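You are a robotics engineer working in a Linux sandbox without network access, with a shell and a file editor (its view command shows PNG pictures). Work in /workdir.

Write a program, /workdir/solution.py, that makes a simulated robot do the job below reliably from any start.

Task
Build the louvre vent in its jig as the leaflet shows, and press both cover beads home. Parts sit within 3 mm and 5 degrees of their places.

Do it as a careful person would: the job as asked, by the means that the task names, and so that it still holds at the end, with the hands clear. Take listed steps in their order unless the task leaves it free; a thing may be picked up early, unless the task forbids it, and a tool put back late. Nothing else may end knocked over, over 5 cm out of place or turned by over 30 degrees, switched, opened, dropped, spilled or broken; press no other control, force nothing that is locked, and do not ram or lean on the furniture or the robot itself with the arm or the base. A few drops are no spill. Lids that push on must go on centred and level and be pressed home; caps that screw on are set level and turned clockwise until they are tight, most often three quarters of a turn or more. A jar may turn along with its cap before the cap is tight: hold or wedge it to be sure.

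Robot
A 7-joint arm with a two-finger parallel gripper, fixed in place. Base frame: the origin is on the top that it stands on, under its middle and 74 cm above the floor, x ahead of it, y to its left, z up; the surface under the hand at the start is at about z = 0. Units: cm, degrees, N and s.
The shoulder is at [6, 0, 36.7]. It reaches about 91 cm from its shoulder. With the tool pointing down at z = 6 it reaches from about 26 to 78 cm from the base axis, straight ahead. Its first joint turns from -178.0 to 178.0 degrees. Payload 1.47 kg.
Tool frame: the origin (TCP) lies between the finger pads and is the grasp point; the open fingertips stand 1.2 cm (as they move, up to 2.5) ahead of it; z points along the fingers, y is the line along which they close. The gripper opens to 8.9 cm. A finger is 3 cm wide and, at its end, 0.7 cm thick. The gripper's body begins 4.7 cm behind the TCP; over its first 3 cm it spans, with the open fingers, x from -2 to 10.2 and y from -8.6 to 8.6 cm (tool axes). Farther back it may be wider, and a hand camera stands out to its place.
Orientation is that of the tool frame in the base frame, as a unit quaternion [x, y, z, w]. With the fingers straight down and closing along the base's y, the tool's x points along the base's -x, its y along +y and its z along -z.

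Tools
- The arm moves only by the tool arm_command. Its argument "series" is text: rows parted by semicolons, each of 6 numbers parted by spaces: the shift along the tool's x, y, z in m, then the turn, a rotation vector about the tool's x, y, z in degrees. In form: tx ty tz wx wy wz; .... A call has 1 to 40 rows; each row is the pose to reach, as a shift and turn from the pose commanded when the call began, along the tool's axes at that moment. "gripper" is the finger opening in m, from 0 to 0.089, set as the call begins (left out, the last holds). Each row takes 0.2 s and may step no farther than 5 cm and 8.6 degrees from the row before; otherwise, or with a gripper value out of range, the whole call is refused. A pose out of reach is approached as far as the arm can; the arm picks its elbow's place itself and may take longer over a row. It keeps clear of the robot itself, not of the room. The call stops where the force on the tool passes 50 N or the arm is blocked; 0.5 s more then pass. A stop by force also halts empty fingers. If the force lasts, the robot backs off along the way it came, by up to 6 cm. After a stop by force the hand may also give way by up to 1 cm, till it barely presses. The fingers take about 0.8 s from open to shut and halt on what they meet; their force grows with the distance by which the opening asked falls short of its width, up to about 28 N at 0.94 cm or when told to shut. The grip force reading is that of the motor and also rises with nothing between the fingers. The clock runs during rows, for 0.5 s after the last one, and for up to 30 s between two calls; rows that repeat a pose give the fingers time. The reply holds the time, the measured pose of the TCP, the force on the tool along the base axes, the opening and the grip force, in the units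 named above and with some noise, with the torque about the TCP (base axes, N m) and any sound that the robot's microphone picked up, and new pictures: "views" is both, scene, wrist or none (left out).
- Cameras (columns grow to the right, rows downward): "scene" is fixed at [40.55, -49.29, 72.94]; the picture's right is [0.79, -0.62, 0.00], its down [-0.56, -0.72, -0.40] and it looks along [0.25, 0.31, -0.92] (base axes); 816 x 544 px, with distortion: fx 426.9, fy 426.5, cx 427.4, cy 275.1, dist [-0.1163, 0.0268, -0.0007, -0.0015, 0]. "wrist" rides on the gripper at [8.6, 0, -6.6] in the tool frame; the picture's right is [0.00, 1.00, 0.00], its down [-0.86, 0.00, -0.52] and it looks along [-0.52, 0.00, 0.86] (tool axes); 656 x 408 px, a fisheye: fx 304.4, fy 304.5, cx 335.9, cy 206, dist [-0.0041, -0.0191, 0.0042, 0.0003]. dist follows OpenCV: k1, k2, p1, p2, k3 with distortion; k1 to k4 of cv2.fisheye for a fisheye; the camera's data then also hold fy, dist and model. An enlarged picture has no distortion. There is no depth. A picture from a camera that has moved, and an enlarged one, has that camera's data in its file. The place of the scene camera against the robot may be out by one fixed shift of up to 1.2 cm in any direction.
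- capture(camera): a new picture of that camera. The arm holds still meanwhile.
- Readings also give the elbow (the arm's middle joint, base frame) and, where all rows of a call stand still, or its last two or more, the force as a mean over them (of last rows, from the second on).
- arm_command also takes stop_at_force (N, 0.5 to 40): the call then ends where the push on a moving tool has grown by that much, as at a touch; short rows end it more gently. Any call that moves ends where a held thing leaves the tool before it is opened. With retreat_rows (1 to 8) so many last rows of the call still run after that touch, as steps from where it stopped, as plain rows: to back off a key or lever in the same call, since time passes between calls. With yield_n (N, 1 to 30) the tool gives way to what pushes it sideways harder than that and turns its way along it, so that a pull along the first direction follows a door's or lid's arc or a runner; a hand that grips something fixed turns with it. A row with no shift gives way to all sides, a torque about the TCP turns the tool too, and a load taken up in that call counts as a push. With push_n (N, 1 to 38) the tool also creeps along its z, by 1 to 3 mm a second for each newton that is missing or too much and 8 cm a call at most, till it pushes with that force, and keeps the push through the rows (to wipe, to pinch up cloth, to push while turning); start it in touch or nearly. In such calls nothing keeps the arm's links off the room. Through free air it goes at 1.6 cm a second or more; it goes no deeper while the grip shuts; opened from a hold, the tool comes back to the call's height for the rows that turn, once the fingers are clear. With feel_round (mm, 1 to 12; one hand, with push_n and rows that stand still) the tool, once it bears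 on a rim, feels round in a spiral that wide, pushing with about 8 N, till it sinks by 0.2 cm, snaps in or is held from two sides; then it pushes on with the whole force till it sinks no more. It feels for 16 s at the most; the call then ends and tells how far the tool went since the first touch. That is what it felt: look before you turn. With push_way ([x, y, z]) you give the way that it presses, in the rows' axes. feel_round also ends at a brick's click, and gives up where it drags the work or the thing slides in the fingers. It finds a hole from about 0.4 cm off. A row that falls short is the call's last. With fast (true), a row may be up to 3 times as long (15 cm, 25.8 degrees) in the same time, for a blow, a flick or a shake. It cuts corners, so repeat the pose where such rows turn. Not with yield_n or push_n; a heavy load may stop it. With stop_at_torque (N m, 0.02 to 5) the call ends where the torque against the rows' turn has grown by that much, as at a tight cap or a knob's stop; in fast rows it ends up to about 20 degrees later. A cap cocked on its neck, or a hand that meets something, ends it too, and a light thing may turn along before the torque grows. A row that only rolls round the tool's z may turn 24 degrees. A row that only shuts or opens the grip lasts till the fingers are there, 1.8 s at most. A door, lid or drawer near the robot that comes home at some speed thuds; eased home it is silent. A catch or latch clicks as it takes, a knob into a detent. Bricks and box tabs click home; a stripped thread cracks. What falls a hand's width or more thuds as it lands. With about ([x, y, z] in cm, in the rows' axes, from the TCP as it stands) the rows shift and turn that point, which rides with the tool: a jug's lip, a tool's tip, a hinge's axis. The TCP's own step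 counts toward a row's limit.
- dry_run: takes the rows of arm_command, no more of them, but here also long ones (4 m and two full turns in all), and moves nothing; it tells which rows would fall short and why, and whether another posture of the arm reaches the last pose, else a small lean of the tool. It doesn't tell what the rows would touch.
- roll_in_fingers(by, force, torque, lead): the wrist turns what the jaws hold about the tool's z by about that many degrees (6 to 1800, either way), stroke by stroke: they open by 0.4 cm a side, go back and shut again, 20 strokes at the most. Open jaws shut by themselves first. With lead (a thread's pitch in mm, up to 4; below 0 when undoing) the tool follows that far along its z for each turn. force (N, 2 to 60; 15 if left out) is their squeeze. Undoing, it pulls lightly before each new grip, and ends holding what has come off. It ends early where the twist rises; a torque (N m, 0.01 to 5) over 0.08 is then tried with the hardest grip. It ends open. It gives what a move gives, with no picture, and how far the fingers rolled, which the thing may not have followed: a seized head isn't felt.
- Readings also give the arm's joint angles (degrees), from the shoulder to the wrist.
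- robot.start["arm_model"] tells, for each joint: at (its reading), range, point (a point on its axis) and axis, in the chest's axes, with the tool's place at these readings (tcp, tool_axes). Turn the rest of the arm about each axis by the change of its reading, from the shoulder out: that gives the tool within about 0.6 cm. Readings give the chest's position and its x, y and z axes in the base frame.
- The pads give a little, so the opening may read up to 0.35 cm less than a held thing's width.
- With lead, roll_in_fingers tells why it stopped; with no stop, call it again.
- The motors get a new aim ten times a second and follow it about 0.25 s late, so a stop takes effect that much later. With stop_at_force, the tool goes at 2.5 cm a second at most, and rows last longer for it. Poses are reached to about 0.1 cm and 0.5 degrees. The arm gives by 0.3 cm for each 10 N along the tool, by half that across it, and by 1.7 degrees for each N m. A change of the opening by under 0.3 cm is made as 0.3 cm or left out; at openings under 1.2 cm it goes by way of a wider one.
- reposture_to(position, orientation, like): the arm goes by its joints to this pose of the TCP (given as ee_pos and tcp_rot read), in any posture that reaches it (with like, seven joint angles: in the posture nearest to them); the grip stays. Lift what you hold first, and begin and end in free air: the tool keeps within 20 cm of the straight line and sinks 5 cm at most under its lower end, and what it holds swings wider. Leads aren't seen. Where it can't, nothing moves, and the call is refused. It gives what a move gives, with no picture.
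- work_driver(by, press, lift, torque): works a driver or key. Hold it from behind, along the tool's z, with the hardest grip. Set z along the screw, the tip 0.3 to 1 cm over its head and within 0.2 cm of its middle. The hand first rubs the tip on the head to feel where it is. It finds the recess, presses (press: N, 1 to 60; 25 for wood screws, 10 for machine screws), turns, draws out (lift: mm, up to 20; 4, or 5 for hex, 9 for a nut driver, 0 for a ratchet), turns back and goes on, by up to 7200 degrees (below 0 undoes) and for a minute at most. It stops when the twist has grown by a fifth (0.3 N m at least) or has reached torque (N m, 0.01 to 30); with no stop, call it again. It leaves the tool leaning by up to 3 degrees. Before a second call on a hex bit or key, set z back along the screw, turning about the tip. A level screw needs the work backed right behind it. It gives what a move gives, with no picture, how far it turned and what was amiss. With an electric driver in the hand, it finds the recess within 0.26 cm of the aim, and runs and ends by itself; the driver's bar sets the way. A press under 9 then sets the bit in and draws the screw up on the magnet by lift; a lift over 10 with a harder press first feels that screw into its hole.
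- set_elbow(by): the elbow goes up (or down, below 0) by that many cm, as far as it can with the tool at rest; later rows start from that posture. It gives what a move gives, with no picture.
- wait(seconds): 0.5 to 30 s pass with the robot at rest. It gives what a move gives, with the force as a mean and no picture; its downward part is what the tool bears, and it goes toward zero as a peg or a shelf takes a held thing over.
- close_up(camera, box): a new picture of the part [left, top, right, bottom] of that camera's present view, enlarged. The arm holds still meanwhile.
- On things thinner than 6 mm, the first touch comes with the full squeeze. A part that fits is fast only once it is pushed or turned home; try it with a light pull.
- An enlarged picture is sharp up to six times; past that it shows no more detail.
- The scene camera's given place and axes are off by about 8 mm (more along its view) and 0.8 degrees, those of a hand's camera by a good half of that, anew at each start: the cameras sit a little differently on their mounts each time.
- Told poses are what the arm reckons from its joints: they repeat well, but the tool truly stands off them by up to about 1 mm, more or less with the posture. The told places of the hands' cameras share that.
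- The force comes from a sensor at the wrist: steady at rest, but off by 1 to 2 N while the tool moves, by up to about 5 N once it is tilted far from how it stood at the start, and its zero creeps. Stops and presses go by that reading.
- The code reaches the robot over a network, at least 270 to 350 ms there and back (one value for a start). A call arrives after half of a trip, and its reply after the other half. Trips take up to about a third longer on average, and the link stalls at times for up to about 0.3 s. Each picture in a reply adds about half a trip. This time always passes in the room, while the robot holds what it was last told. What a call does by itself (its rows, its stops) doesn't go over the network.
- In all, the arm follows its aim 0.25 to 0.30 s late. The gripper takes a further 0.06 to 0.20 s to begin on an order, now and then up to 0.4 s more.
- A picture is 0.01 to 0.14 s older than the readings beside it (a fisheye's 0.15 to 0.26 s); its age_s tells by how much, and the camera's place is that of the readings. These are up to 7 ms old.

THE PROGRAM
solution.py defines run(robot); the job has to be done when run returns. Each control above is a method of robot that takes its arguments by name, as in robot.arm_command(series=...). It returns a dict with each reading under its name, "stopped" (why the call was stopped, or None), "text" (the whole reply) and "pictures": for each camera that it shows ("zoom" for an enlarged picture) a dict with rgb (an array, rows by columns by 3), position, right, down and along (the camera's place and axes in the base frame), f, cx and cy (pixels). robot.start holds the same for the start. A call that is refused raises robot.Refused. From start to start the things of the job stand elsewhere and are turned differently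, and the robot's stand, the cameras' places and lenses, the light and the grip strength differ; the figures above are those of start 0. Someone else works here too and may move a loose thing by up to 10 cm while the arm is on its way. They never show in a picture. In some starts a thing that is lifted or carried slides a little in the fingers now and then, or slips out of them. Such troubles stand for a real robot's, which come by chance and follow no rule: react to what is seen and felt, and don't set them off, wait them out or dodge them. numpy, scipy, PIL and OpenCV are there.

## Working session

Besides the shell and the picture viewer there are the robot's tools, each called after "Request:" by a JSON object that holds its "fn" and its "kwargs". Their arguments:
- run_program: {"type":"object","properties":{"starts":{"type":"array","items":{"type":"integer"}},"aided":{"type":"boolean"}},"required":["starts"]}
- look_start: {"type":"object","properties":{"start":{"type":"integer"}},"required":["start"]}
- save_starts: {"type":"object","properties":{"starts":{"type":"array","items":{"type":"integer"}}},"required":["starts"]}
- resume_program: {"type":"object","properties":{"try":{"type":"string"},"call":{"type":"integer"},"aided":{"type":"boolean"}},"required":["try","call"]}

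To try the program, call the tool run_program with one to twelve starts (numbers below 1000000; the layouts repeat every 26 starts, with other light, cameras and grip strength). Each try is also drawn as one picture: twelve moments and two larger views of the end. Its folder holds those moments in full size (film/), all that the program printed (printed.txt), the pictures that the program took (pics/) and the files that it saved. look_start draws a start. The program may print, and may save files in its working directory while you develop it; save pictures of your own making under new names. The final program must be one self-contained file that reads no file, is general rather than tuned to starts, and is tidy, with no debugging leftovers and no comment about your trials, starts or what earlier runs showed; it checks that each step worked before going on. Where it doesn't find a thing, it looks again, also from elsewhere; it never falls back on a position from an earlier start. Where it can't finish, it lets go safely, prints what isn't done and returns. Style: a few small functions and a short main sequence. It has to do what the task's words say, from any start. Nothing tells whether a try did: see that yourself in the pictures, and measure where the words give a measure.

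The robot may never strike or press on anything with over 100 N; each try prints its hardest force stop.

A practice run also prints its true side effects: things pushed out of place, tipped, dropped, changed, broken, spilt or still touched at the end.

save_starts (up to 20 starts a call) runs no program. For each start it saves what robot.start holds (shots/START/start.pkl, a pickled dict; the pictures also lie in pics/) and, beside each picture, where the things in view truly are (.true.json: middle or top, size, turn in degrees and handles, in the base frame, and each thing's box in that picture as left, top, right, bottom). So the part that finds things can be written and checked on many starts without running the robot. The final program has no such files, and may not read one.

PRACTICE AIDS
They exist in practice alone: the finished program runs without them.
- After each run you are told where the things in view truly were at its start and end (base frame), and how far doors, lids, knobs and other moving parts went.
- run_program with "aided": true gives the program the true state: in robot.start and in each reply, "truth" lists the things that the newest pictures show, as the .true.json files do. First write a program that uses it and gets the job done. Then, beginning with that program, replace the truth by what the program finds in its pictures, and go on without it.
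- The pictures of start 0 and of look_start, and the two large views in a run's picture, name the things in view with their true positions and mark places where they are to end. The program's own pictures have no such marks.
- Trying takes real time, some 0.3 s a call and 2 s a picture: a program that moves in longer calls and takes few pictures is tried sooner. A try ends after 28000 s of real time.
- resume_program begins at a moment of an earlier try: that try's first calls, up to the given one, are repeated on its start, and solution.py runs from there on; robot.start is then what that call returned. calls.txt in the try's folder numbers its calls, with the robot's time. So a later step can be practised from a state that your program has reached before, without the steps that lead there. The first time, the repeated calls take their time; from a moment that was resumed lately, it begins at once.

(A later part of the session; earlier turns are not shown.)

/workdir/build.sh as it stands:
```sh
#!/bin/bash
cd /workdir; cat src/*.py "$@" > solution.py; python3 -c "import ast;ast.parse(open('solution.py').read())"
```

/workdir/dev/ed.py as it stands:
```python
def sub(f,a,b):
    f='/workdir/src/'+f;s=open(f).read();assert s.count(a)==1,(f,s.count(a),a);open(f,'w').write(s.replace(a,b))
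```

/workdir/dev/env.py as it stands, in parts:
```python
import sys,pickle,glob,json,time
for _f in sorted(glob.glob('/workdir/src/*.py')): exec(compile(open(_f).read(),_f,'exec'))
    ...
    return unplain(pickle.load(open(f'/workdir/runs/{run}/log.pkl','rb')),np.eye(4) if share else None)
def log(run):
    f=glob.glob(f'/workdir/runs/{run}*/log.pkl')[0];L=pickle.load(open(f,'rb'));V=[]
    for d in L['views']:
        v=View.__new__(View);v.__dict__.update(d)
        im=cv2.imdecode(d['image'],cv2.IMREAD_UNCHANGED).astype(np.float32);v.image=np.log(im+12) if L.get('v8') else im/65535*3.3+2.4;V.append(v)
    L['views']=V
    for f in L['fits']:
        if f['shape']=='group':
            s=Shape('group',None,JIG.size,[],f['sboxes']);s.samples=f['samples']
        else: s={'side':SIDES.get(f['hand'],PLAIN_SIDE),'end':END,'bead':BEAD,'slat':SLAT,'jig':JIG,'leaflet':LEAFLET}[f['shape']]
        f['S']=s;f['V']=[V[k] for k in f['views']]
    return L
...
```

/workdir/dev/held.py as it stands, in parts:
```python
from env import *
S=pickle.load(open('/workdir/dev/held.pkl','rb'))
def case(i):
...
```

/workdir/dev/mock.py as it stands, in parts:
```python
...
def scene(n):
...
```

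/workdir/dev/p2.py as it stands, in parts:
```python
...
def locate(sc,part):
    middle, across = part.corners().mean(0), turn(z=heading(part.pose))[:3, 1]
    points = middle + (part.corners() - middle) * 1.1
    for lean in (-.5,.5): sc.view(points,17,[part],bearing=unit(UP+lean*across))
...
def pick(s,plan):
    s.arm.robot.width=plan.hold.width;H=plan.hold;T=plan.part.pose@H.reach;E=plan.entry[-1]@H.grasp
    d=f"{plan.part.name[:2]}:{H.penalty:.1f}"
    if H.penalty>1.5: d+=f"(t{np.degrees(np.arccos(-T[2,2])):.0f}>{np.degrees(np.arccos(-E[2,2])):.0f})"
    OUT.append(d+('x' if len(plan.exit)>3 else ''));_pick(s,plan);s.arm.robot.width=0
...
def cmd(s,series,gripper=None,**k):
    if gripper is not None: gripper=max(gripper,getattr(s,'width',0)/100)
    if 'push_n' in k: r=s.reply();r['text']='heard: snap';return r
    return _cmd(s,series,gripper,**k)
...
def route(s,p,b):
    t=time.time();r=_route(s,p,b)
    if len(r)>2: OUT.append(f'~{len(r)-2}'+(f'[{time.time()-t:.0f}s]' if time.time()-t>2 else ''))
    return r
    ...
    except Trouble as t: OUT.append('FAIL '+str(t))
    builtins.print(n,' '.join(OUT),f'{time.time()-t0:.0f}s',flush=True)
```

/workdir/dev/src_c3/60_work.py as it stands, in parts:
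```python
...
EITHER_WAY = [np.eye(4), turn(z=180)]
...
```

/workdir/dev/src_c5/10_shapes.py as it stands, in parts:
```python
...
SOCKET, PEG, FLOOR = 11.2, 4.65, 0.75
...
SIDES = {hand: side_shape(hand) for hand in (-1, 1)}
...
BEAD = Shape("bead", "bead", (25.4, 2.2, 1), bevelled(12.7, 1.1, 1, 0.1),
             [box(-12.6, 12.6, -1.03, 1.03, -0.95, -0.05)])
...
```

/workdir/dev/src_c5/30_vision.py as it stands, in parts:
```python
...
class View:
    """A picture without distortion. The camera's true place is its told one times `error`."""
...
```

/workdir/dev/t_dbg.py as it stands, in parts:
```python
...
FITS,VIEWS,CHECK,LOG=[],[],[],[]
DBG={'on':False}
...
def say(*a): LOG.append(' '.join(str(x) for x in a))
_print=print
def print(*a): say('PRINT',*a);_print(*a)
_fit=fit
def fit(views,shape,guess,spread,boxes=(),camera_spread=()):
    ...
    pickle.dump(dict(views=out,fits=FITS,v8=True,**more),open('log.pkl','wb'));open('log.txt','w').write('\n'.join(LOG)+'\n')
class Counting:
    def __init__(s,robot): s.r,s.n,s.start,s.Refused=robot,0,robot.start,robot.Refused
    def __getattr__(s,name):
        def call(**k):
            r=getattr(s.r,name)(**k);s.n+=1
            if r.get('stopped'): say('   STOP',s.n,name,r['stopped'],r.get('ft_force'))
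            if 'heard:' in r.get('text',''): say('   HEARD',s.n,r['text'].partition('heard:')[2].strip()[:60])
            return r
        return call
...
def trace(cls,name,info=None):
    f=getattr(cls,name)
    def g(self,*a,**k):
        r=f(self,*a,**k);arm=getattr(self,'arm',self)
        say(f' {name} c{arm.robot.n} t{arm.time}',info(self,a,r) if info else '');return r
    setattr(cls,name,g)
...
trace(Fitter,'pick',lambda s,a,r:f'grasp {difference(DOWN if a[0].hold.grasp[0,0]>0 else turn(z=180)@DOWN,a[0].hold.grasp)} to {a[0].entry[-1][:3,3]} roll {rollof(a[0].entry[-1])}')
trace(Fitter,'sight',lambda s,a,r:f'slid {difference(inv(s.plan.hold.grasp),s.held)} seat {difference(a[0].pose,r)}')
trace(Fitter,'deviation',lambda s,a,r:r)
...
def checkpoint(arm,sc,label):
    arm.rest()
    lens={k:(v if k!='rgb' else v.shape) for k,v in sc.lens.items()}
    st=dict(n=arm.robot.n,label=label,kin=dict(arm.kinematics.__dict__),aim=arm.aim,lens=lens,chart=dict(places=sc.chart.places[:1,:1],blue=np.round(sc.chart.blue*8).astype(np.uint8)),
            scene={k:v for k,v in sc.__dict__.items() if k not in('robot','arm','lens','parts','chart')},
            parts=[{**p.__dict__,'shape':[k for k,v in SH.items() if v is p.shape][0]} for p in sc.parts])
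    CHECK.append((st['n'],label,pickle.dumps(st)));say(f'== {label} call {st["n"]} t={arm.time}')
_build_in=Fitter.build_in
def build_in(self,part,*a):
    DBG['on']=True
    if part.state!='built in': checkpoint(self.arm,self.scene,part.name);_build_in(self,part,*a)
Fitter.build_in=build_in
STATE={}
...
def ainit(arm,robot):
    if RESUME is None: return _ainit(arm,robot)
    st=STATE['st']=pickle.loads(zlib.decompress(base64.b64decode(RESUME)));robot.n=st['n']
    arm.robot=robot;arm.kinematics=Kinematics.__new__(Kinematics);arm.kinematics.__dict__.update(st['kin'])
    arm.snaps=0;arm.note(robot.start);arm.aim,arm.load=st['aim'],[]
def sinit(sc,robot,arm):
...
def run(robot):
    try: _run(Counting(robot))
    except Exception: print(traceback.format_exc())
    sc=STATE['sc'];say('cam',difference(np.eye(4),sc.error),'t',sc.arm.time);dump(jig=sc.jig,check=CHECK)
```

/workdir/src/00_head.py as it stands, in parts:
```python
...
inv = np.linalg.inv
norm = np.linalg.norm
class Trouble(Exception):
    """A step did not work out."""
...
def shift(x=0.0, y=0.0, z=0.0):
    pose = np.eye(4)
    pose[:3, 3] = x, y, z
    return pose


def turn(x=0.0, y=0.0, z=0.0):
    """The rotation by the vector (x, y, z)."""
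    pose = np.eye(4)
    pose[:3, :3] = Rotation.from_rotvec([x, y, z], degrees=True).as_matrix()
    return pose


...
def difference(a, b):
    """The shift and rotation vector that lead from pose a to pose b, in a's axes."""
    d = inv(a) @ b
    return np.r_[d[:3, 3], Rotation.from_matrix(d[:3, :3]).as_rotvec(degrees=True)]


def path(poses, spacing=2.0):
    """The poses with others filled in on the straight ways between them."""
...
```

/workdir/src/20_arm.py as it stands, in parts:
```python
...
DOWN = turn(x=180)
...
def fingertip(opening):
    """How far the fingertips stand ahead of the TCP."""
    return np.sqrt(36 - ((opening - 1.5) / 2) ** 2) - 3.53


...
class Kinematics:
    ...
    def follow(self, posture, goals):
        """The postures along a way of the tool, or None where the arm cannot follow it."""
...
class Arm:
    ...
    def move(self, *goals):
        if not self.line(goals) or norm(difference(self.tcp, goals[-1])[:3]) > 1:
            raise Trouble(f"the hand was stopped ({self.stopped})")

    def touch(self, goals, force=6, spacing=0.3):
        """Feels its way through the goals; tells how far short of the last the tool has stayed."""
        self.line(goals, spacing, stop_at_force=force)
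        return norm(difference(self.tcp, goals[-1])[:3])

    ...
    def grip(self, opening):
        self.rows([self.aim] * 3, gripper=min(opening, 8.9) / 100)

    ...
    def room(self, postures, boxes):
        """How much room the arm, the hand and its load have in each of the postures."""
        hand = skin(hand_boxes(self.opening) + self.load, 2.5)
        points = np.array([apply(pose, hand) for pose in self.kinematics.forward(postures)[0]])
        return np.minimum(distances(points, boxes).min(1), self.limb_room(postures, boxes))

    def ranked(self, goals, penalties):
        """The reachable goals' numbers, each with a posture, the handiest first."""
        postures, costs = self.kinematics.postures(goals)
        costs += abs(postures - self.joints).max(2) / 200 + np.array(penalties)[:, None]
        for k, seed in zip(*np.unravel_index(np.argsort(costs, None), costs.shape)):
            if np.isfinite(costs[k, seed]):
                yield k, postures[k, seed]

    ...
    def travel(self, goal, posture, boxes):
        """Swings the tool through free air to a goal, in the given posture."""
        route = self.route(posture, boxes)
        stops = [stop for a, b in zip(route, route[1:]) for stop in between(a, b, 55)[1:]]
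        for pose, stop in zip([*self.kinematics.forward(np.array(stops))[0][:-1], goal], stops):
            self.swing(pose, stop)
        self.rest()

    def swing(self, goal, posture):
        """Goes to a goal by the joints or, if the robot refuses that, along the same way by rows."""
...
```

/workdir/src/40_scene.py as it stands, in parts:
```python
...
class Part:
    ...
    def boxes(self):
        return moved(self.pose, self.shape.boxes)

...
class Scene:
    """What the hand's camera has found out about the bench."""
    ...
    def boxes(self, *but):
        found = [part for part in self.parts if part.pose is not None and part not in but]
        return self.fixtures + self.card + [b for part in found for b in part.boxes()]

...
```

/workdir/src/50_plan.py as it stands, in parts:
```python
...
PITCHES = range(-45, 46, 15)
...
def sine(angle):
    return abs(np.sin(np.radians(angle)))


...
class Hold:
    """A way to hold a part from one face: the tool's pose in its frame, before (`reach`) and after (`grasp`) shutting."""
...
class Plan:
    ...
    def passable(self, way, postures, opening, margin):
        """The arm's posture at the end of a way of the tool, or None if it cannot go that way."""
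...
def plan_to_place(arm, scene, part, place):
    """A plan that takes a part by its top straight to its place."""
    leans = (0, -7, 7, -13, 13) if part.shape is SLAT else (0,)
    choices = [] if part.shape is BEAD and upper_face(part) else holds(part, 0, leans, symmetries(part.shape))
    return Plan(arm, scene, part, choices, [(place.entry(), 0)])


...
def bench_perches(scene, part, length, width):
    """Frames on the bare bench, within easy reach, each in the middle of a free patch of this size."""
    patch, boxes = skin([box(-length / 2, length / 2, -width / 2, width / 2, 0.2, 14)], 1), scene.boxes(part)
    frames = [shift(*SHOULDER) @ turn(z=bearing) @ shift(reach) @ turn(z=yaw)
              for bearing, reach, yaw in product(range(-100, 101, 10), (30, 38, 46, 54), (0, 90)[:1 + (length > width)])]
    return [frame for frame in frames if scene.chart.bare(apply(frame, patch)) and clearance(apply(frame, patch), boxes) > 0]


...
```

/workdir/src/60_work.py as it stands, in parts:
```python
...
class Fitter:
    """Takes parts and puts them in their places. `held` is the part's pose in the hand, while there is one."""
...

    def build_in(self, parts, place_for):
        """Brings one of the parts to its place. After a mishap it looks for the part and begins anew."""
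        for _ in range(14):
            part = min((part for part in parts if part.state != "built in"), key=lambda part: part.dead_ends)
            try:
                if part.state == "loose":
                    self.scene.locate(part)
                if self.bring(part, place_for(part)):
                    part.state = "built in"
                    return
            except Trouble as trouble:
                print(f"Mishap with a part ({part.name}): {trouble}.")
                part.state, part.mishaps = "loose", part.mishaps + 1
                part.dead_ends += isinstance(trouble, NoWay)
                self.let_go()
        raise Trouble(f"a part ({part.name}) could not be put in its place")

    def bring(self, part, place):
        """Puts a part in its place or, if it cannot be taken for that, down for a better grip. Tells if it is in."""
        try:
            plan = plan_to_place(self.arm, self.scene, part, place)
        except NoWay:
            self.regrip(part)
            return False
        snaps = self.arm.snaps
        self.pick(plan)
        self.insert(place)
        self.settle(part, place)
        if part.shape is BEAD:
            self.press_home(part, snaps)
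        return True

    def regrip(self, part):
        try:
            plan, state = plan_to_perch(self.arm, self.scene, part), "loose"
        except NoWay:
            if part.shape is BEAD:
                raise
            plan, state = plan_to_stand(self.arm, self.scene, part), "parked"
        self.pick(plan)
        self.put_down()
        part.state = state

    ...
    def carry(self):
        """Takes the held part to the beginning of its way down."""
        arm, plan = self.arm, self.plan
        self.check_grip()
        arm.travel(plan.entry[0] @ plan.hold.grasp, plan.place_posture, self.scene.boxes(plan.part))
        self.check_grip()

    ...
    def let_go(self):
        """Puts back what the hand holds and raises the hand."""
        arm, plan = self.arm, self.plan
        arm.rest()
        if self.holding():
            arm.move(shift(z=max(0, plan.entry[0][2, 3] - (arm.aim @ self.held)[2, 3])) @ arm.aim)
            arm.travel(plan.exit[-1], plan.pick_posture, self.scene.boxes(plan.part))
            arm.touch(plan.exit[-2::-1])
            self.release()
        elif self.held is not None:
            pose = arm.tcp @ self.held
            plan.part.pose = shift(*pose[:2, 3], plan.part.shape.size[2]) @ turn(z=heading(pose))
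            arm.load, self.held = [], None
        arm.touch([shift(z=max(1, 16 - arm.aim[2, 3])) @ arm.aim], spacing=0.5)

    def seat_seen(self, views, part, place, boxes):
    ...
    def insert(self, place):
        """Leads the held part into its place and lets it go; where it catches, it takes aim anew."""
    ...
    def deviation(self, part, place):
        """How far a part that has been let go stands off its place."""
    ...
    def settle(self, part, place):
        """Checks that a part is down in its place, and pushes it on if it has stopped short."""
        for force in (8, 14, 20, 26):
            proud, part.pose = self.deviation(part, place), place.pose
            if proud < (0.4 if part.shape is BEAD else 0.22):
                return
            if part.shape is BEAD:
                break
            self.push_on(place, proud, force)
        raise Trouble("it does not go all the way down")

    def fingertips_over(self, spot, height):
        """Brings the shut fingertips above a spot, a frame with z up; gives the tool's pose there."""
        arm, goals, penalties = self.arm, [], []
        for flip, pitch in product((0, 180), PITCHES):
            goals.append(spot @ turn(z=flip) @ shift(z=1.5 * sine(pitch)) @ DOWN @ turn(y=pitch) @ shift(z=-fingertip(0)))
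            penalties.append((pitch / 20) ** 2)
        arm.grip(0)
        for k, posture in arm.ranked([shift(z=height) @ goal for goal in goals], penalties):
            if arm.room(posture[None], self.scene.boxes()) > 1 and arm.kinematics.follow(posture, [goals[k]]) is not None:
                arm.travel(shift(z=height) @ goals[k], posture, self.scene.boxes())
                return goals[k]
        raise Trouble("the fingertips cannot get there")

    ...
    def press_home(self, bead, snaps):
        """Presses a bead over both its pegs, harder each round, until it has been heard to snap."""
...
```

```bash
cd /workdir && cat > /tmp/e3.py <<'E'
import sys;sys.path.insert(0,'/workdir/dev')
from ed import sub
s=open('/workdir/src/60_work.py').read()
i,j=s.index('    def build_in('),s.index('    def regrip(')
s=s[:i]+'''    def build_in(self, parts, place_for):
        """Brings one of the parts to its place. After a mishap it looks for the part and begins anew."""
        snaps = self.arm.snaps
        for _ in range(14):
            part = min((part for part in parts if part.state != "built in"), key=lambda part: part.dead_ends)
            try:
                self.let_go()
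                if part.state == "loose":
                    self.scene.locate(part)
                self.bring(part, place_for(part))
            except Trouble as trouble:
                print(f"Mishap with a part ({part.name}): {trouble}.")
                part.state = "built in" if part.shape is BEAD and self.arm.snaps > snaps else "loose"
                part.mishaps, part.dead_ends = part.mishaps + 1, part.dead_ends + isinstance(trouble, NoWay)
            if part.state == "built in":
                return
        raise Trouble(f"a part ({part.name}) could not be put in its place")

    def bring(self, part, place):
        """Puts a part in its place or, if it cannot be taken for that, down for a better grip."""
        try:
            plan = plan_to_place(self.arm, self.scene, part, place)
        except NoWay:
            return self.regrip(part)
        snaps = self.arm.snaps
        self.pick(plan)
        self.insert(place)
        self.settle(part, place)
        if part.shape is BEAD:
            self.press_home(part, snaps)
        part.state = "built in"

'''+s[j:]
open('/workdir/src/60_work.py','w').write(s)
sub('60_work.py','''        arm.touch([shift(z=max(1, 16 - arm.aim[2, 3])) @ arm.aim], spacing=0.5)
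''','''        if arm.aim[2, 3] < 14:
            arm.touch([shift(z=14.5 - arm.aim[2, 3]) @ arm.aim], spacing=0.5)
''')
sub('60_work.py','''            proud, part.pose = self.deviation(part, place), place.pose
''','''            proud = self.deviation(part, place)
            part.pose = place.pose
''')
E
python3 /tmp/e3.py && ./build.sh && cd dev && sed -i "s/    if 'push_n' in k: r=s.reply();r\['text'\]='heard: snap';return r/    if 'push_n' in k: r=s.reply();r['text']='heard: snap';s.T=shift(z=-1.14)@s.T;return r/; s/builtins.print(n,' '.join(OUT),/builtins.print(n,' '.join(OUT)[:500],/" p2.py && export OMP_NUM_THREADS=1 OPENBLAS_NUM_THREADS=1 && (timeout 570 python3 p2.py - 0 3 4 9 14 2 5 6 7 8 10 11 12 > /tmp/a0 2>&1 & timeout 570 python3 p2.py - 21 23 25 13 1 15 16 17 18 19 20 22 24 > /tmp/a1 2>&1; wait); cat /tmp/a0 /tmp/a1 | sed 's/ sl:0.0//g'
```

```text
0 ~2 si:1.9(t15>15)x si:1.9(t15>15) en:0.4 ~1 en:1.0 PARK[ 28. -16.] en:0.4 sl:1.5 ~1 sl:1.5 ~1 be:1.0 ~1 ~1 be:0.0 ~1 27s
   MOCK: row unreachable [21.17 11.19 12.32]
3 si:0.4x ~3 ~1 si:0.4 ~2 en:0.4 en:0.4 ~1 ~1 sl:1.5 ~2 sl:1.5 be:0.0 ~2 ~1 ! (bead): the fingertips cannot get there. ~2 be:0.7 22s
4 si:0.0 si:0.4 ~2 en:0.4 en:0.0 ~1 sl:1.5 ~1 sl:1.5 ~2 be:0.7 ~2 PARK[ 7. -4.] be:2.2(t0>0) ~1 ~1 be:0.0 ~2 20s
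9 si:0.4 si:0.4 ~2 ~1 en:0.6 ~1 ~1 en:0.9 ~1 ~3 sl:1.5 ~1 sl:1.5 ~1 be:0.0 ~2 ~1 be:0.0 20s
14 ~1 si:2.6(t15>15)x si:0.0 ~2 en:0.4 en:0.4 sl:1.5 ~2 sl:1.5 ~1 ~1 be:0.0 ~3 ~1 be:0.0 ~1 22s
2 si:0.0 ~1 si:0.4 ~1 ~1 en:0.4 ~1 en:0.0 ~1 sl:1.5 ~1 sl:1.5 ~1 ~1 be:2.2(t0>0) ~1 ~1 ~1 be:0.0 ~2 20s
5 ~1 si:0.4 ~1 si:0.4 ~3 en:0.0 en:0.4 sl:1.5 sl:1.5 ~1 be:1.0 ~1 ~1 ~1 be:0.0 ~2 22s
6 si:0.4 si:0.4 ~2 ~1 en:0.4 en:0.0 sl:1.5 sl:1.5 be:0.0 ~3 be:0.0 ~1 22s
7 si:0.4 si:1.9(t15>15)x en:0.6 en:0.4 ~1 sl:1.5 ~2 sl:1.5 be:0.0 ~1 be:0.0 ~1 21s
8 si:1.1x si:1.9(t15>15)x ~1 en:0.4 en:0.4 ~2 sl:1.5 ~1 sl:1.5 be:0.7 ~2 PARK[ 7. -4.] be:1.7(t15>15) ~1 be:0.0 ~2 24s
   MOCK: row unreachable [22.88 -6.48  9.33]
10 ~2 si:0.4x si:2.9(t30>30) ~2 ~1 en:0.4 ~2 en:0.4 ~2 sl:1.5 ~1 sl:1.5 ~1 ~1 ~1 be:0.0 ~1 ~1 ~2 be:0.0 ~3 29s
11 si:1.5 si:1.1 en:0.4 en:0.4 ~1 sl:1.5 sl:1.5 ~1 be:0.7 ~2 PARK[ 0. -4.] be:2.5(t15>15) ~1 be:0.0 ~1 22s
12 ~1 si:1.1 si:1.1x en:0.4 en:0.0 sl:1.5 ~2 sl:1.5 sl:0.9 be:0.0 ~2 be:0.0 ~2 24s
21 ~2 si:0.4 si:0.4 en:0.0 en:0.0 sl:1.9(t15>42) sl:1.5 sl:0.5 sl:1.6(t13>40) sl:2.1(t13>40) sl:4.0(t20>42) ~2 be:0.0 ~1 be:0.0 ~2 28s
23 si:0.0 si:0.0 en:1.9(t30>30)x ~1 ~2 ~1 en:0.0 ~2 sl:1.9(t15>42) ~2 sl:1.5 ~1 ~1 ~2 be:2.0(t16>8) ~1 PARK[-2. -4.] be:0.7 be:3.0(t24>13) PARK[-2. -4.] be:0.7 28s
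25 si:0.4x ~1 ~2 si:0.4x en:3.0(t24>12) PARK[  6. -23.] en:0.0 en:0.0 sl:1.5 sl:1.5 sl:0.9 be:0.0 ~1 be:0.0 ~1 22s
13 si:1.9(t15>15)x si:1.9(t15>15) en:0.4 en:0.4 sl:1.5 ~1 sl:1.5 ~1 be:0.7 ~2 PARK[ 0. -4.] be:0.7 PARK[ 0. -4.] be:3.2(t15>15) ~1 ~1 be:0.0 ~2 24s
   MOCK: row unreachable [22.88  6.56  9.33]
1 si:0.4x si:1.1 ~2 en:0.4 en:0.4 ~1 sl:1.5 ~1 sl:1.5 ~1 be:0.0 ~2 ~1 ~1 ~1 be:0.0 ~1 21s
   MOCK: row unreachable [22.88 -6.48  9.33]
15 si:1.1x si:1.1 en:0.4 ~1 en:0.4 ~1 sl:1.5 ~2 sl:1.5 ~1 be:0.0 ~3 ~1 ~2 be:0.0 ~1 25s
16 ~1 si:0.4 si:0.0 ~1 en:0.4 en:0.4 ~2 sl:1.5 sl:1.5 ~1 be:3.7(t20>42) ~2 PARK[ 4. -4.] be:3.2(t15>15) ~1 ~1 be:0.0 ~1 24s
17 ~1 si:0.4 si:0.4x en:0.0 en:0.4 ~1 sl:1.5 ~1 sl:1.5 be:3.7(t20>42) ~2 PARK[ 0. -4.] be:1.5 be:0.0 ~1 ~1 23s
   MOCK: row unreachable [22.88  6.56  9.33]
18 si:0.4x ~1 si:1.1 ~1 en:0.4 ~1 en:0.4 ~2 sl:1.5 ~2 sl:1.5 ~1 be:0.0 ~2 ~1 ~1 ~1 be:0.0 22s
19 ~1 si:0.4 si:0.4 ~1 en:0.4 en:0.4 sl:1.5 sl:1.5 ~1 be:0.0 ~1 ~1 be:0.0 ~1 23s
20 si:1.9(t15>15) si:0.4 ~1 en:0.0 en:0.0 sl:1.5 ~1 sl:1.5 sl:0.9 be:0.0 ~2 be:0.0 ~1 22s
22 si:0.4 si:0.0 en:0.0 en:0.0 sl:1.9(t15>42) sl:1.5 sl:0.5 sl:1.6(t13>40) sl:2.1(t13>40) sl:4.0(t20>42) ~2 be:0.0 ~2 ~1 be:0.0 ~3 24s
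24 ~1 si:0.4 si:1.1 en:0.0 en:0.4 sl:1.5 sl:1.5 ~1 be:0.0 ~2 be:0.0 ~1 24s
```

```bash
cd /workdir && ./build.sh
cd dev && export OMP_NUM_THREADS=1 OPENBLAS_NUM_THREADS=1 && (timeout 560 python3 p2.py flank 0 3 4 9 14 5 > /tmp/a0 2>&1 & timeout 560 python3 p2.py over 21 23 25 13 1 24 > /tmp/a1 2>&1; wait); cat /tmp/a0 /tmp/a1 | sed 's/ sl:0.0//g; s/ ~[0-9]\( \|$\)/ /g; s/there is no way to take the .* from where it lies/NOWAY/' | cut -c1-330
```

```text
0 si:1.9(t15>75)x PARK[ 41. -11.] si:2.2(t60>30) ~1 si:1.9(t15>15) en:0.0 PARK[ 41. -11.] en:1.4 ~1 en:1.0 PARK[ 28. -16.] en:0.4 PARK[ 44. -29.] sl:3.2(t75>42) sl:1.5 be:1.0 ~1 be:0.0 41s
   MOCK: row unreachable [21.17 11.19 12.32]
3 si:0.4x PARK[ 41. -31.] si:0.4 ~1[3s] si:0.4 en:0.0 PARK[ 52. -12.] en:1.9(t60>30) ~2 en:0.4 ~1 ~1 PARK[ 52. -12.] sl:2.7(t75>42) ~2 sl:1.5 be:0.0 ~1 ! (bead): the fingertips cannot get there. be:0.7 42s
4 si:0.4 PARK[54. -9.] si:2.2(t60>30) ~1 si:0.4 en:0.4 PARK[ 43. -15.] en:0.4 ~4[2s] en:0.0 PARK[54. -9.] sl:2.7(t75>42) ~2 sl:1.5 be:0.7 PARK[ 7. -4.] be:2.2(t0>0) ~1 be:0.0 37s
9 si:0.4 PARK[ 39. -14.] si:0.4 ~2 si:0.4 ! (end): NOWAY. ! (end): th 43s
14 si:1.4x PARK[-40. -17.] si:0.4 si:0.0 en:0.4 PARK[ 49. -20.] en:1.9(t60>30) ~2 en:0.4 PARK[ 46. -11.] sl:3.2(t75>42) ~1 sl:1.5 ~1 be:0.0 ~3[3s] be:0.0 47s
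5 si:0.4 PARK[ 32. -30.] si:0.4 si:0.4 en:0.0 PARK[ 44. -20.] en:1.9(t60>30) ~2 en:0.4 PARK[ 44. -29.] sl:3.2(t75>42) sl:1.5 be:1.0 ~1 be:0.0 43s
21 si:0.4 PARK[  3. -26.] si:0.0 si:0.4 en:0.0 PARK[ 17. -44.] en:1.4 ~1 en:0.0 PARK[ 17. -44.] sl:3.2(t75>42) ~1 sl:1.5 sl:0.5 sl:1.6(t13>40) sl:2.1(t13>40) sl:4.0(t20>42) be:0.0 be:0.0 36s
23 si:0.0 ~2[2s] PARK[55. 10.] si:0.0 ! (side): there is no free way for the hand. ~1 si:0.0 ~2 si:0.0 en:0.6x PARK[86. -6.] en:1.4 ~1 en:0.0 ~3 ~1 PARK[64. 21.] sl:2.7(t75>42) ~2 sl:1.5 ~1 be:2.0(t16>8) PARK[-2. -4.] be:0.7 be:3.0(t24>13) PARK[-2. -4.] be:0.7 55s
25 si:1.9(t15>75) PARK[ 13. -19.] si:0.4 si:0.4x ! (end): NOWAY. ! (end): there 22s
13 si:1.9(t15>75)x PARK[ 31. -27.] si:0.0 si:1.9(t15>15) en:0.0 PARK[ 45. -29.] en:1.9(t60>30) ~2 en:0.4 PARK[ 45. -29.] sl:3.2(t75>42) sl:1.5 be:0.7 PARK[ 0. -4.] be:0.7 PARK[ 0. -4.] be:3.2(t15>15) ~2 be:0.0 44s
1 si:0.4x PARK[ 38. -16.] si:0.4 ~3 si:1.1 ! (end): NOWAY. ! (end): ther 35s
24 si:0.4 PARK[ 24. -34.] si:0.0 si:1.1 en:0.0 ~2[2s] PARK[-52.   4.] en:1.4 ~2 en:0.4 PARK[ 39. -20.] sl:3.2(t75>42) sl:1.5 be:0.0 ~2[3s] be:0.0 47s
```

```bash
cd /workdir && cat > /tmp/e4.py <<'E'
import sys;sys.path.insert(0,'/workdir/dev')
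from ed import sub
sub('60_work.py','''        for flip, pitch in product((0, 180), PITCHES):
            goals.append(spot @ turn(z=flip) @ shift(z=1.5 * sine(pitch)) @ DOWN @ turn(y=pitch) @ shift(z=-fingertip(0)))
            penalties.append((pitch / 20) ** 2)
''','''        for flip, pitch, lean in product((0, 180), PITCHES, (0, -15, 15, -30, 30)):
            tip = spot @ turn(z=flip) @ shift(z=1.5 * sine(pitch) + 0.7 * sine(lean))
            goals.append(tip @ turn(x=lean) @ DOWN @ turn(y=pitch) @ shift(z=-fingertip(0)))
            penalties.append((pitch / 20) ** 2 + abs(lean) / 6)
''')
s=open('/workdir/dev/t_dbg.py').read()
i,j=s.index('_fit=fit'),s.index('class Counting')
s=s[:i]+'''_fit,_refit=fit,refit
def logfit(tag,views,shape,guess,spread,boxes,pose,share):
    if DBG['on']:
        say(f"  {tag}#{len(FITS)} {shape.name} v{[v.n for v in views]} {share:.2f} d={difference(guess,pose)}")
        FITS.append(dict(views=[v.n for v in views],shape=shape.name,samples=zlib.compress(shape.samples.astype(np.float32).tobytes()) if shape.name=='group' else None,sboxes=shape.boxes,
                         hand=1 if shape is SIDES[1] else -1 if shape is SIDES[-1] else 0,guess=guess,spread=spread,boxes=list(boxes),pose=pose,share=share))
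    return pose,share
def fit(views,shape,guess,spread,boxes=(),camera_spread=()): return logfit('fit',views,shape,guess,spread,boxes,*_fit(views,shape,guess,spread,boxes,camera_spread))
def refit(views,shape,guess,spread,bench,boxes=()): return logfit('refit#fit',views,shape,guess,spread,boxes,*_refit(views,shape,guess,spread,bench,boxes))
_look=Scene.look
def look(self,*a,**k):
    v=_look(self,*a,**k);v.n=len(VIEWS);v.tcp=self.arm.tcp;v.opening=self.arm.opening
    d=dict(v.__dict__);d['image']=cv2.imencode('.png',np.clip(np.exp(d['image'])-11.5,0,255).astype(np.uint8))[1];VIEWS.append(d);return v
Scene.look=look
def dump(**more):
    pickle.dump(dict(views=VIEWS,fits=FITS,v8=True,**more),open('log.pkl','wb'));open('log.txt','w').write('\\n'.join(LOG)+'\\n')
'''+s[j:]
s=s.replace('''            r=getattr(s.r,name)(**k);s.n+=1
''','''            try: r=getattr(s.r,name)(**k);s.n+=1
            except s.Refused as e: say('   REFUSED',s.n,name,e,{a:np.round(b,2) for a,b in k.items() if a!='series'},'from',STATE['sc'].arm.joints);raise
''')
s=s.replace('''trace(Fitter,'sight',lambda s,a,r:f'slid {difference(inv(s.plan.hold.grasp),s.held)} seat {difference(a[0].pose,r)}')''','''trace(Fitter,'sight',lambda s,a,r:f'seat {difference(a[0].pose,r)}')
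trace(Fitter,'measure_held',lambda s,a,r:f'slid {difference(inv(s.plan.hold.grasp),s.held)}')''')
s=s.replace('''def build_in(self,part,*a):
    DBG['on']=True
    if part.state!='built in': checkpoint(self.arm,self.scene,part.name);_build_in(self,part,*a)
''','''def build_in(self,parts,*a):
    DBG['on']=True;name=parts[0].name;k=DBG[name]=DBG.get(name,0)+1
    if k>sum(p.state=='built in' for p in parts): checkpoint(self.arm,self.scene,name);_build_in(self,parts,*a)
''')
s=s.replace("arm.snaps=0;","arm.snaps=0;arm.random=np.random.default_rng(0);")
s=s.replace('''    sc=STATE['sc'];say('cam\'''','''    sc=STATE['sc'];say('cam\'''').replace("dump(jig=sc.jig,check=CHECK)","dump(jig=sc.jig,check=CHECK,bench=sc.bench,kin=sc.arm.kinematics.__dict__,card=sc.card)")
open('/workdir/dev/t_dbg.py','w').write(s)
s=open('/workdir/dev/env.py').read()
s=s.replace("s.samples=f['samples']","s.samples=f['samples'] if not isinstance(f['samples'],bytes) else np.frombuffer(zlib.decompress(f['samples']),np.float32).reshape(-1,4,3)").replace("import sys,pickle,","import sys,zlib,pickle,")
s=s.replace('''        v=View.__new__(View);v.__dict__.update(d)
        im=cv2.imdecode(d['image'],cv2.IMREAD_UNCHANGED).astype(np.float32);v.image=np.log(im+12) if L.get('v8') else im/65535*3.3+2.4;V.append(v)
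''','''        v=LazyView.__new__(LazyView);v.__dict__.update({k:x for k,x in d.items() if k!='image'});v.png=d['image'];V.append(v)
''').replace('def log(run):','''from functools import cached_property
class LazyView(View):
    @cached_property
    def image(s): return np.log(cv2.imdecode(s.png,cv2.IMREAD_UNCHANGED).astype(np.float32)+12)
def log(run):''')
open('/workdir/dev/env.py','w').write(s)
open('/workdir/dev/t_drop.py','w').write('''
# ---- dev only: drops parts on purpose
EVENTS={('side',1):'topple',('end',1):'topple',('slat',1):'topple',('slat',2):'miss',('slat',4):'over',('bead',1):'over'}
_insert=Fitter.insert
RNG=[]
def insert(self,place):
    arm,sc,plan=self.arm,self.scene,self.plan;part=plan.part
    if not RNG: RNG.append(np.random.default_rng(int(sc.lens['f']*1000)))
    ev=EVENTS.pop((part.name,DBG[part.name]),None);rng=RNG[0]
    if ev is None: return _insert(self,place)
    if ev=='topple':
        fr=bench_perches(sc,part,part.shape.size[0]+4,14);poses=[f@s@shift(z=5.5)@turn(x=r) for f in fr for s in EITHER_WAY for r in (50,-50)]
        for k,q in arm.ranked([shift(z=8)@p@inv(self.held) for p in poses],[norm(p[:2,3]-sc.jig[:2,3])/20+rng.uniform() for p in poses]):
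            g=poses[k]@inv(self.held)
            if plan.passable([shift(z=8)@g,g],[q],5,.3) is not None: break
        arm.travel(shift(z=8)@g,q,sc.boxes(part));arm.move(g)
    elif ev=='miss':
        arm.move(shift(*rng.uniform(-1,1,2),-rng.uniform(2,7))@arm.aim)
    else:
        self.carry();arm.move(shift(*rng.uniform(-2,2,2),0)@arm.aim)
    arm.grip(plan.hold.width+2);arm.grip(0);say('DROPPED',ev,(arm.tcp@self.held)[:3,3]);_print('DROPPED',ev)
    raise Trouble('dropped on purpose')
Fitter.insert=insert
''')
E
python3 /tmp/e4.py && ./build.sh dev/t_dbg.py dev/t_drop.py && cd dev && timeout 300 python3 p2.py - 3 | sed 's/ sl:0.0//g'
```

```text
   MOCK: row unreachable [21.17 11.19 12.32]
3 si:0.4x ~3 ~1 si:0.4 ~2 en:0.4 en:0.4 ~1 ~1 sl:1.5 ~2 sl:1.5 be:0.0 ~2 ~1 ! (bead): the fingertips cannot get there. ~2 be:0.7 37s
```

```bash
cd /workdir/dev && cat > /tmp/q.py <<'E'
import sys;sys.path.insert(0,'/workdir/dev')
from mock import *
r,arm,sc=scene(3);arm.opening=0
for x in (PEG,2.5,0,-PEG):
    spot=sc.jig@shift(x,-7.1,5.8);n=[0,0,0,0];best=-9
    goals=[spot @ turn(z=flip) @ shift(z=1.5 * sine(pitch) + 0.7 * sine(lean))@ turn(x=lean) @ DOWN @ turn(y=pitch) @ shift(z=-fingertip(0)) for flip, pitch, lean in product((0, 180), PITCHES, (0, -15, 15, -30, 30))]
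    for k,q in arm.ranked([shift(z=3)@g for g in goals],[0]*len(goals)):
        n[0]+=1;ro=arm.room(q[None],sc.fixtures)[0];best=max(best,ro);n[1]+=ro>1;n[2]+=ro>1 and arm.kinematics.follow(q,[goals[k]]) is not None
    print(spot[:3,3],n,best)
E
python3 /tmp/q.py
```

```text
[21.22 11.17  5.8 ] [111, np.int64(56), np.int64(53), 0] 3.0
[19.7  12.69  5.8 ] [106, np.int64(51), np.int64(46), 0] 3.0
[17.93 14.46  5.8 ] [109, np.int64(49), np.int64(46), 0] 3.0
[14.64 17.75  5.8 ] [117, np.int64(0), np.int64(0), 0] 0.8302652423847946
```

```bash
cd /workdir && cat > /tmp/e5.py <<'E'
import sys;sys.path.insert(0,'/workdir/dev')
from ed import sub
sub('60_work.py','''        for flip, pitch, lean in product((0, 180), PITCHES, (0, -15, 15, -30, 30)):
            tip = spot @ turn(z=flip) @ shift(z=1.5 * sine(pitch) + 0.7 * sine(lean))
''','''        for along, flip, pitch, lean in product((0, -3, 3), (0, 180), PITCHES, (0, -15, 15, -30, 30)):
            tip = spot @ shift(along, 0, 1.5 * sine(pitch) + 0.7 * sine(lean)) @ turn(z=flip)
''')
sub('60_work.py','''(pitch / 20) ** 2 + abs(lean) / 6)''','''(pitch / 20) ** 2 + abs(lean) / 6 + abs(along) * 1.5)''')
sub('60_work.py','''        """Brings the shut fingertips above a spot, a frame with z up; gives the tool's pose there."""''','''        """Brings the shut fingertips above a spot on a part, or a little along it; gives the tool's pose on it."""''')
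E
python3 /tmp/e5.py && ./build.sh dev/t_dbg.py dev/t_drop.py && cd dev && timeout 300 python3 p2.py - 3 | sed 's/ sl:0.0//g'
```

```text
3 si:0.4x ~3 ~1 si:0.4 ~2 en:0.4 en:0.4 ~1 ~1 sl:1.5 ~2 sl:1.5 be:0.0 ~2 ~1 ~1 ~1 be:0.7 33s
```

Request:
{"fn": "run_program", "kwargs": {"starts": [5,19,12,24]}}

```text
start 5: the program ran to its end; ended at 524 s after 239 calls; force stops 0; side effects: none; picture: runs/019_start5/film.png
truly, at the start (base frame, cm): louvre slat middle [40.0, -29.3, 2.5], turned -90.0 degrees; louvre slat middle [40.0, -32.8, 2.5], turned -90.0 degrees; louvre slat middle [40.0, -36.3, 2.5], turned -90.0 degrees; louvre slat middle [40.0, -39.8, 2.5], turned -90.0 degrees; louvre slat middle [40.0, -43.3, 2.5], turned -90.0 degrees; louvre slat middle [40.0, -46.8, 2.5], turned -90.0 degrees; louvre side middle [31.8, 11.7, 2.0], turned -2.0 degrees; louvre end middle [26.1, -38.3, 2.0], turned -175.0 degrees; louvre side middle [38.6, 20.7, 2.0], turned -176.0 degrees; louvre end middle [18.4, -29.7, 2.0], turned 16.0 degrees; cover bead middle [40.0, 26.3, 1.2], turned 0.0 degrees; cover bead middle [41.1, 39.6, 1.0], turned -145.0 degrees
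truly, at the end (base frame, cm): louvre slat middle [40.0, -29.3, 2.5], turned -90.0 degrees; louvre slat middle [40.0, -32.8, 2.5], turned -90.0 degrees; louvre slat middle [40.0, -36.3, 2.5], turned -90.0 degrees; louvre slat middle [40.0, -39.8, 2.5], turned -90.0 degrees; louvre slat middle [40.0, -43.3, 2.5], turned -90.0 degrees; louvre slat middle [40.0, -46.8, 2.5], turned -90.0 degrees; louvre side middle [27.9, -7.5, 2.8], turned -90.0 degrees; louvre end middle [26.1, -38.3, 2.0], turned -175.0 degrees; louvre side middle [6.0, 25.3, 1.1], turned 180.0 degrees; louvre end middle [18.4, -29.7, 2.0], turned 16.0 degrees; cover bead middle [40.0, 26.3, 1.2], turned 0.0 degrees; cover bead middle [41.1, 39.6, 1.0], turned -145.0 degrees
DROPPED topple
Mishap with a part (side): dropped on purpose.
Mishap with a part (side): there is no way to take the side from where it lies.
Mishap with a part (side): there is no way to take the side from where it lies.
Mishap with a part (side): there is no way to take the side from where it lies.
Mishap with a part (side): there is no way to take the side from where it lies.
Mishap with a part (side): there is no way to take the side from where it lies.
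Mishap with a part (side): there is no way to take the side from where it lies.
Mishap with a part (side): there is no way to take the side from where it lies.
Mishap with a part (side): there is no way to take the side from where it lies.
Mishap with a part (side): there is no way to take the side from where it lies.
Mishap with a part (side): there is no way to take the side from where it lies.
Mishap with a part (side): there is no way to take the side from where it lies.
Mishap with a part (side): there is no way to take the side from where it lies.
Mishap with a part (side): there is no way to take the side from where it lies.
Mishap with a part (side): there is no way to take the side from where it lies.
Mishap with a part (side): there is no way to take the side from where it lies.
The vent is not finished: a part (side) could not be put in its place. Not built in: side, end, end, bead, bead, slat, slat, slat, slat, slat, slat.

start 19: the program ran to its end; ended at 1434 s after 712 calls; force stops 0; side effects: none; picture: runs/019_start19/film.png
truly, at the start (base frame, cm): louvre slat middle [40.0, -24.3, 2.5], turned -90.0 degrees; louvre slat middle [40.0, -27.8, 2.5], turned -90.0 degrees; louvre slat middle [40.0, -31.3, 2.5], turned -90.0 degrees; louvre slat middle [40.0, -34.8, 2.5], turned -90.0 degrees; louvre slat middle [40.0, -38.3, 2.5], turned -90.0 degrees; louvre slat middle [40.0, -41.8, 2.5], turned -90.0 degrees; louvre side middle [32.7, 15.6, 2.0], turned 174.0 degrees; louvre end middle [26.2, -45.1, 2.0], turned -174.0 degrees; louvre side middle [23.0, 26.9, 2.0], turned 2.0 degrees; louvre end middle [23.1, -25.6, 2.0], turned 20.0 degrees; cover bead middle [40.0, 31.3, 1.2], turned 0.0 degrees; cover bead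 middle [49.3, 40.8, 0.9], turned 10.0 degrees
truly, at the end (base frame, cm): louvre slat middle [24.4, -50.8, 6.6], turned 20.0 degrees; louvre slat middle [40.0, -27.8, 2.5], turned -90.0 degrees; louvre slat middle [40.0, -31.3, 2.5], turned -90.0 degrees; louvre slat middle [40.0, -34.8, 2.5], turned -90.0 degrees; louvre slat middle [40.0, -38.3, 2.5], turned -90.0 degrees; louvre slat middle [40.0, -41.8, 2.5], turned -90.0 degrees; louvre side middle [27.9, -2.5, 2.8], turned -90.0 degrees; louvre end middle [35.0, 8.7, 2.8], turned -90.0 degrees; louvre side middle [42.1, -2.5, 2.8], turned -90.0 degrees; louvre end middle [35.0, -13.7, 2.8], turned 90.0 degrees; cover bead middle [38.8, 33.6, 1.2], turned 11.0 degrees; cover bead middle [48.2, 45.6, 0.9], turned 9.0 degrees
DROPPED topple
Mishap with a part (side): dropped on purpose.
Mishap with a part (side): the arm was stopped on its way (the held thing left the tool; the commanded pose is now the measured one).
DROPPED topple
Mishap with a part (end): dropped on purpose.
DROPPED topple
Mishap with a part (slat): dropped on purpose.
Mishap with a part (slat): it is not where it was.
Mishap with a part (slat): it is not where it was.
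Mishap with a part (slat): it is not where it was.
Mishap with a part (slat): a slat is not to be found.
Mishap with a part (slat): it is not where it was.
Mishap with a part (slat): it is not where it was.
Mishap with a part (slat): a slat is not to be found.
The vent is not finished: a part (slat) could not be put in its place. Not built in: bead, bead, slat, slat, slat, slat, slat, slat.

start 12: the program ran to its end; ended at 3212 s after 1710 calls; force stops 0; side effects: none; picture: runs/019_start12/film.png
truly, at the start (base frame, cm): louvre slat middle [63.1, -6.5, 2.5], turned -45.0 degrees; louvre slat middle [65.6, -9.0, 2.5], turned -45.0 degrees; louvre slat middle [68.1, -11.5, 2.5], turned -45.0 degrees; louvre slat middle [70.5, -13.9, 2.5], turned -45.0 degrees; louvre slat middle [73.0, -16.4, 2.5], turned -45.0 degrees; louvre slat middle [75.5, -18.9, 2.5], turned -45.0 degrees; louvre side middle [26.2, 11.8, 2.0], turned 51.0 degrees; louvre end middle [48.4, -13.7, 2.0], turned -92.0 degrees; louvre side middle [22.1, 16.8, 2.0], turned 40.0 degrees; louvre end middle [63.2, -26.0, 2.0], turned -110.0 degrees; cover bead middle [23.8, 32.7, 1.2], turned 45.0 degrees; cover bead middle [14.5, 41.4, 1.0], turned 80.0 degrees
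truly, at the end (base frame, cm): louvre slat middle [49.7, -0.1, 3.0], turned -45.0 degrees; louvre slat middle [66.5, -9.8, 1.9], turned 135.0 degrees; louvre slat middle [68.3, -11.7, 2.5], turned -45.0 degrees; louvre slat middle [70.5, -13.9, 2.5], turned -45.0 degrees; louvre slat middle [73.0, -16.4, 2.5], turned -45.0 degrees; louvre slat middle [75.5, -18.9, 2.5], turned -45.0 degrees; louvre side middle [39.2, 0.3, 2.8], turned -45.0 degrees; louvre end middle [36.3, 13.3, 2.8], turned -45.0 degrees; louvre side middle [49.2, 10.4, 2.8], turned -45.0 degrees; louvre end middle [52.1, -2.6, 2.8], turned 135.0 degrees; cover bead middle [23.8, 32.7, 1.2], turned 45.0 degrees; cover bead middle [14.5, 41.4, 1.0], turned 80.0 degrees
DROPPED topple
Mishap with a part (side): dropped on purpose.
Mishap with a part (side): the fingers did not close on it.
DROPPED topple
Mishap with a part (end): dropped on purpose.
DROPPED topple
Mishap with a part (slat): dropped on purpose.
Mishap with a part (slat): it is not where it was.
Mishap with a part (slat): it is not where it was.
Mishap with a part (slat): a slat is not to be found.
Mishap with a part (slat): the arm was stopped on its way (the held thing left the tool; the commanded pose is now the measured one).
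Mishap with a part (slat): it is not where it was.
Mishap with a part (slat): a slat is not to be found.
DROPPED miss
Mishap with a part (slat): dropped on purpose.
Mishap with a part (slat): a slat is not to be found.
Mishap with a part (slat): it is not where it was.
Mishap with a part (slat): a slat is not to be found.
Mishap with a part (slat): it is not where it was.
Mishap with a part (slat): a slat is not to be found.
Mishap with a part (slat): a slat is not to be found.
Mishap with a part (slat): it is not where it was.
Mishap with a part (slat): a slat is not to be found.
Mishap with a part (slat): a slat is not to be found.
Mishap with a part (slat): a slat is not to be found.
Mishap with a part (slat): a slat is not to be found.
Mishap with a part (slat): a slat is not to be found.
Mishap with a part (slat): it is not where it was.
The vent is not finished: a part (slat) could not be put in its place. Not built in: bead, bead, slat, slat, slat, slat, slat.

start 24: the program ran to its end; ended at 2411 s after 1370 calls; force stops 0; side effects: none; picture: runs/019_start24/film.png
truly, at the start (base frame, cm): louvre slat middle [40.0, -34.3, 2.5], turned -90.0 degrees; louvre slat middle [40.0, -37.8, 2.5], turned -90.0 degrees; louvre slat middle [40.0, -41.3, 2.5], turned -90.0 degrees; louvre slat middle [40.0, -44.8, 2.5], turned -90.0 degrees; louvre slat middle [40.0, -48.3, 2.5], turned -90.0 degrees; louvre slat middle [40.0, -51.8, 2.5], turned -90.0 degrees; louvre side middle [28.4, 6.0, 2.0], turned -11.0 degrees; louvre end middle [23.4, -42.4, 2.0], turned -35.0 degrees; louvre side middle [30.6, 12.4, 2.0], turned 0.0 degrees; louvre end middle [9.7, -43.7, 2.0], turned 21.0 degrees; cover bead middle [38.9, 20.5, 1.2],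 turned -6.0 degrees; cover bead middle [40.0, 26.7, 1.2], turned 0.0 degrees; leaflet middle [57.5, -5.1, 13.3], turned -87.0 degrees
truly, at the end (base frame, cm): louvre slat middle [11.1, -29.4, 0.3], turned 99.0 degrees; louvre slat middle [40.0, -37.8, 2.5], turned -90.0 degrees; louvre slat middle [40.0, -41.3, 2.5], turned -90.0 degrees; louvre slat middle [40.0, -44.8, 2.5], turned -90.0 degrees; louvre slat middle [40.0, -48.3, 2.5], turned -90.0 degrees; louvre slat middle [40.0, -51.8, 2.5], turned -90.0 degrees; louvre side middle [27.9, -12.5, 2.8], turned -90.0 degrees; louvre end middle [35.0, -23.7, 2.8], turned 90.0 degrees; louvre side middle [42.1, -12.5, 2.8], turned -90.0 degrees; louvre end middle [35.0, -1.3, 2.8], turned 90.0 degrees; cover bead middle [38.9, 20.5, 1.2], turned -6.0 degrees; cover bead middle [40.0, 26.7, 1.2], turned 0.0 degrees
Mishap with a part (side): the fingers met something on their way down.
DROPPED topple
Mishap with a part (side): dropped on purpose.
DROPPED topple
Mishap with a part (end): dropped on purpose.
DROPPED topple
Mishap with a part (slat): dropped on purpose.
Mishap with a part (slat): a slat is not to be found.
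Mishap with a part (slat): it is not where it was.
Mishap with a part (slat): a slat is not to be found.
Mishap with a part (slat): a slat is not to be found.
Mishap with a part (slat): a slat is not to be found.
Mishap with a part (slat): a slat is not to be found.
Mishap with a part (slat): a slat is not to be found.
Mishap with a part (slat): a slat is not to be found.
Mishap with a part (slat): it is not where it was.
Mishap with a part (slat): a slat is not to be found.
Mishap with a part (slat): a slat is not to be found.
Mishap with a part (slat): a slat is not to be found.
Mishap with a part (slat): a slat is not to be found.
The vent is not finished: a part (slat) could not be put in its place. Not built in: bead, bead, slat, slat, slat, slat, slat, slat.
```

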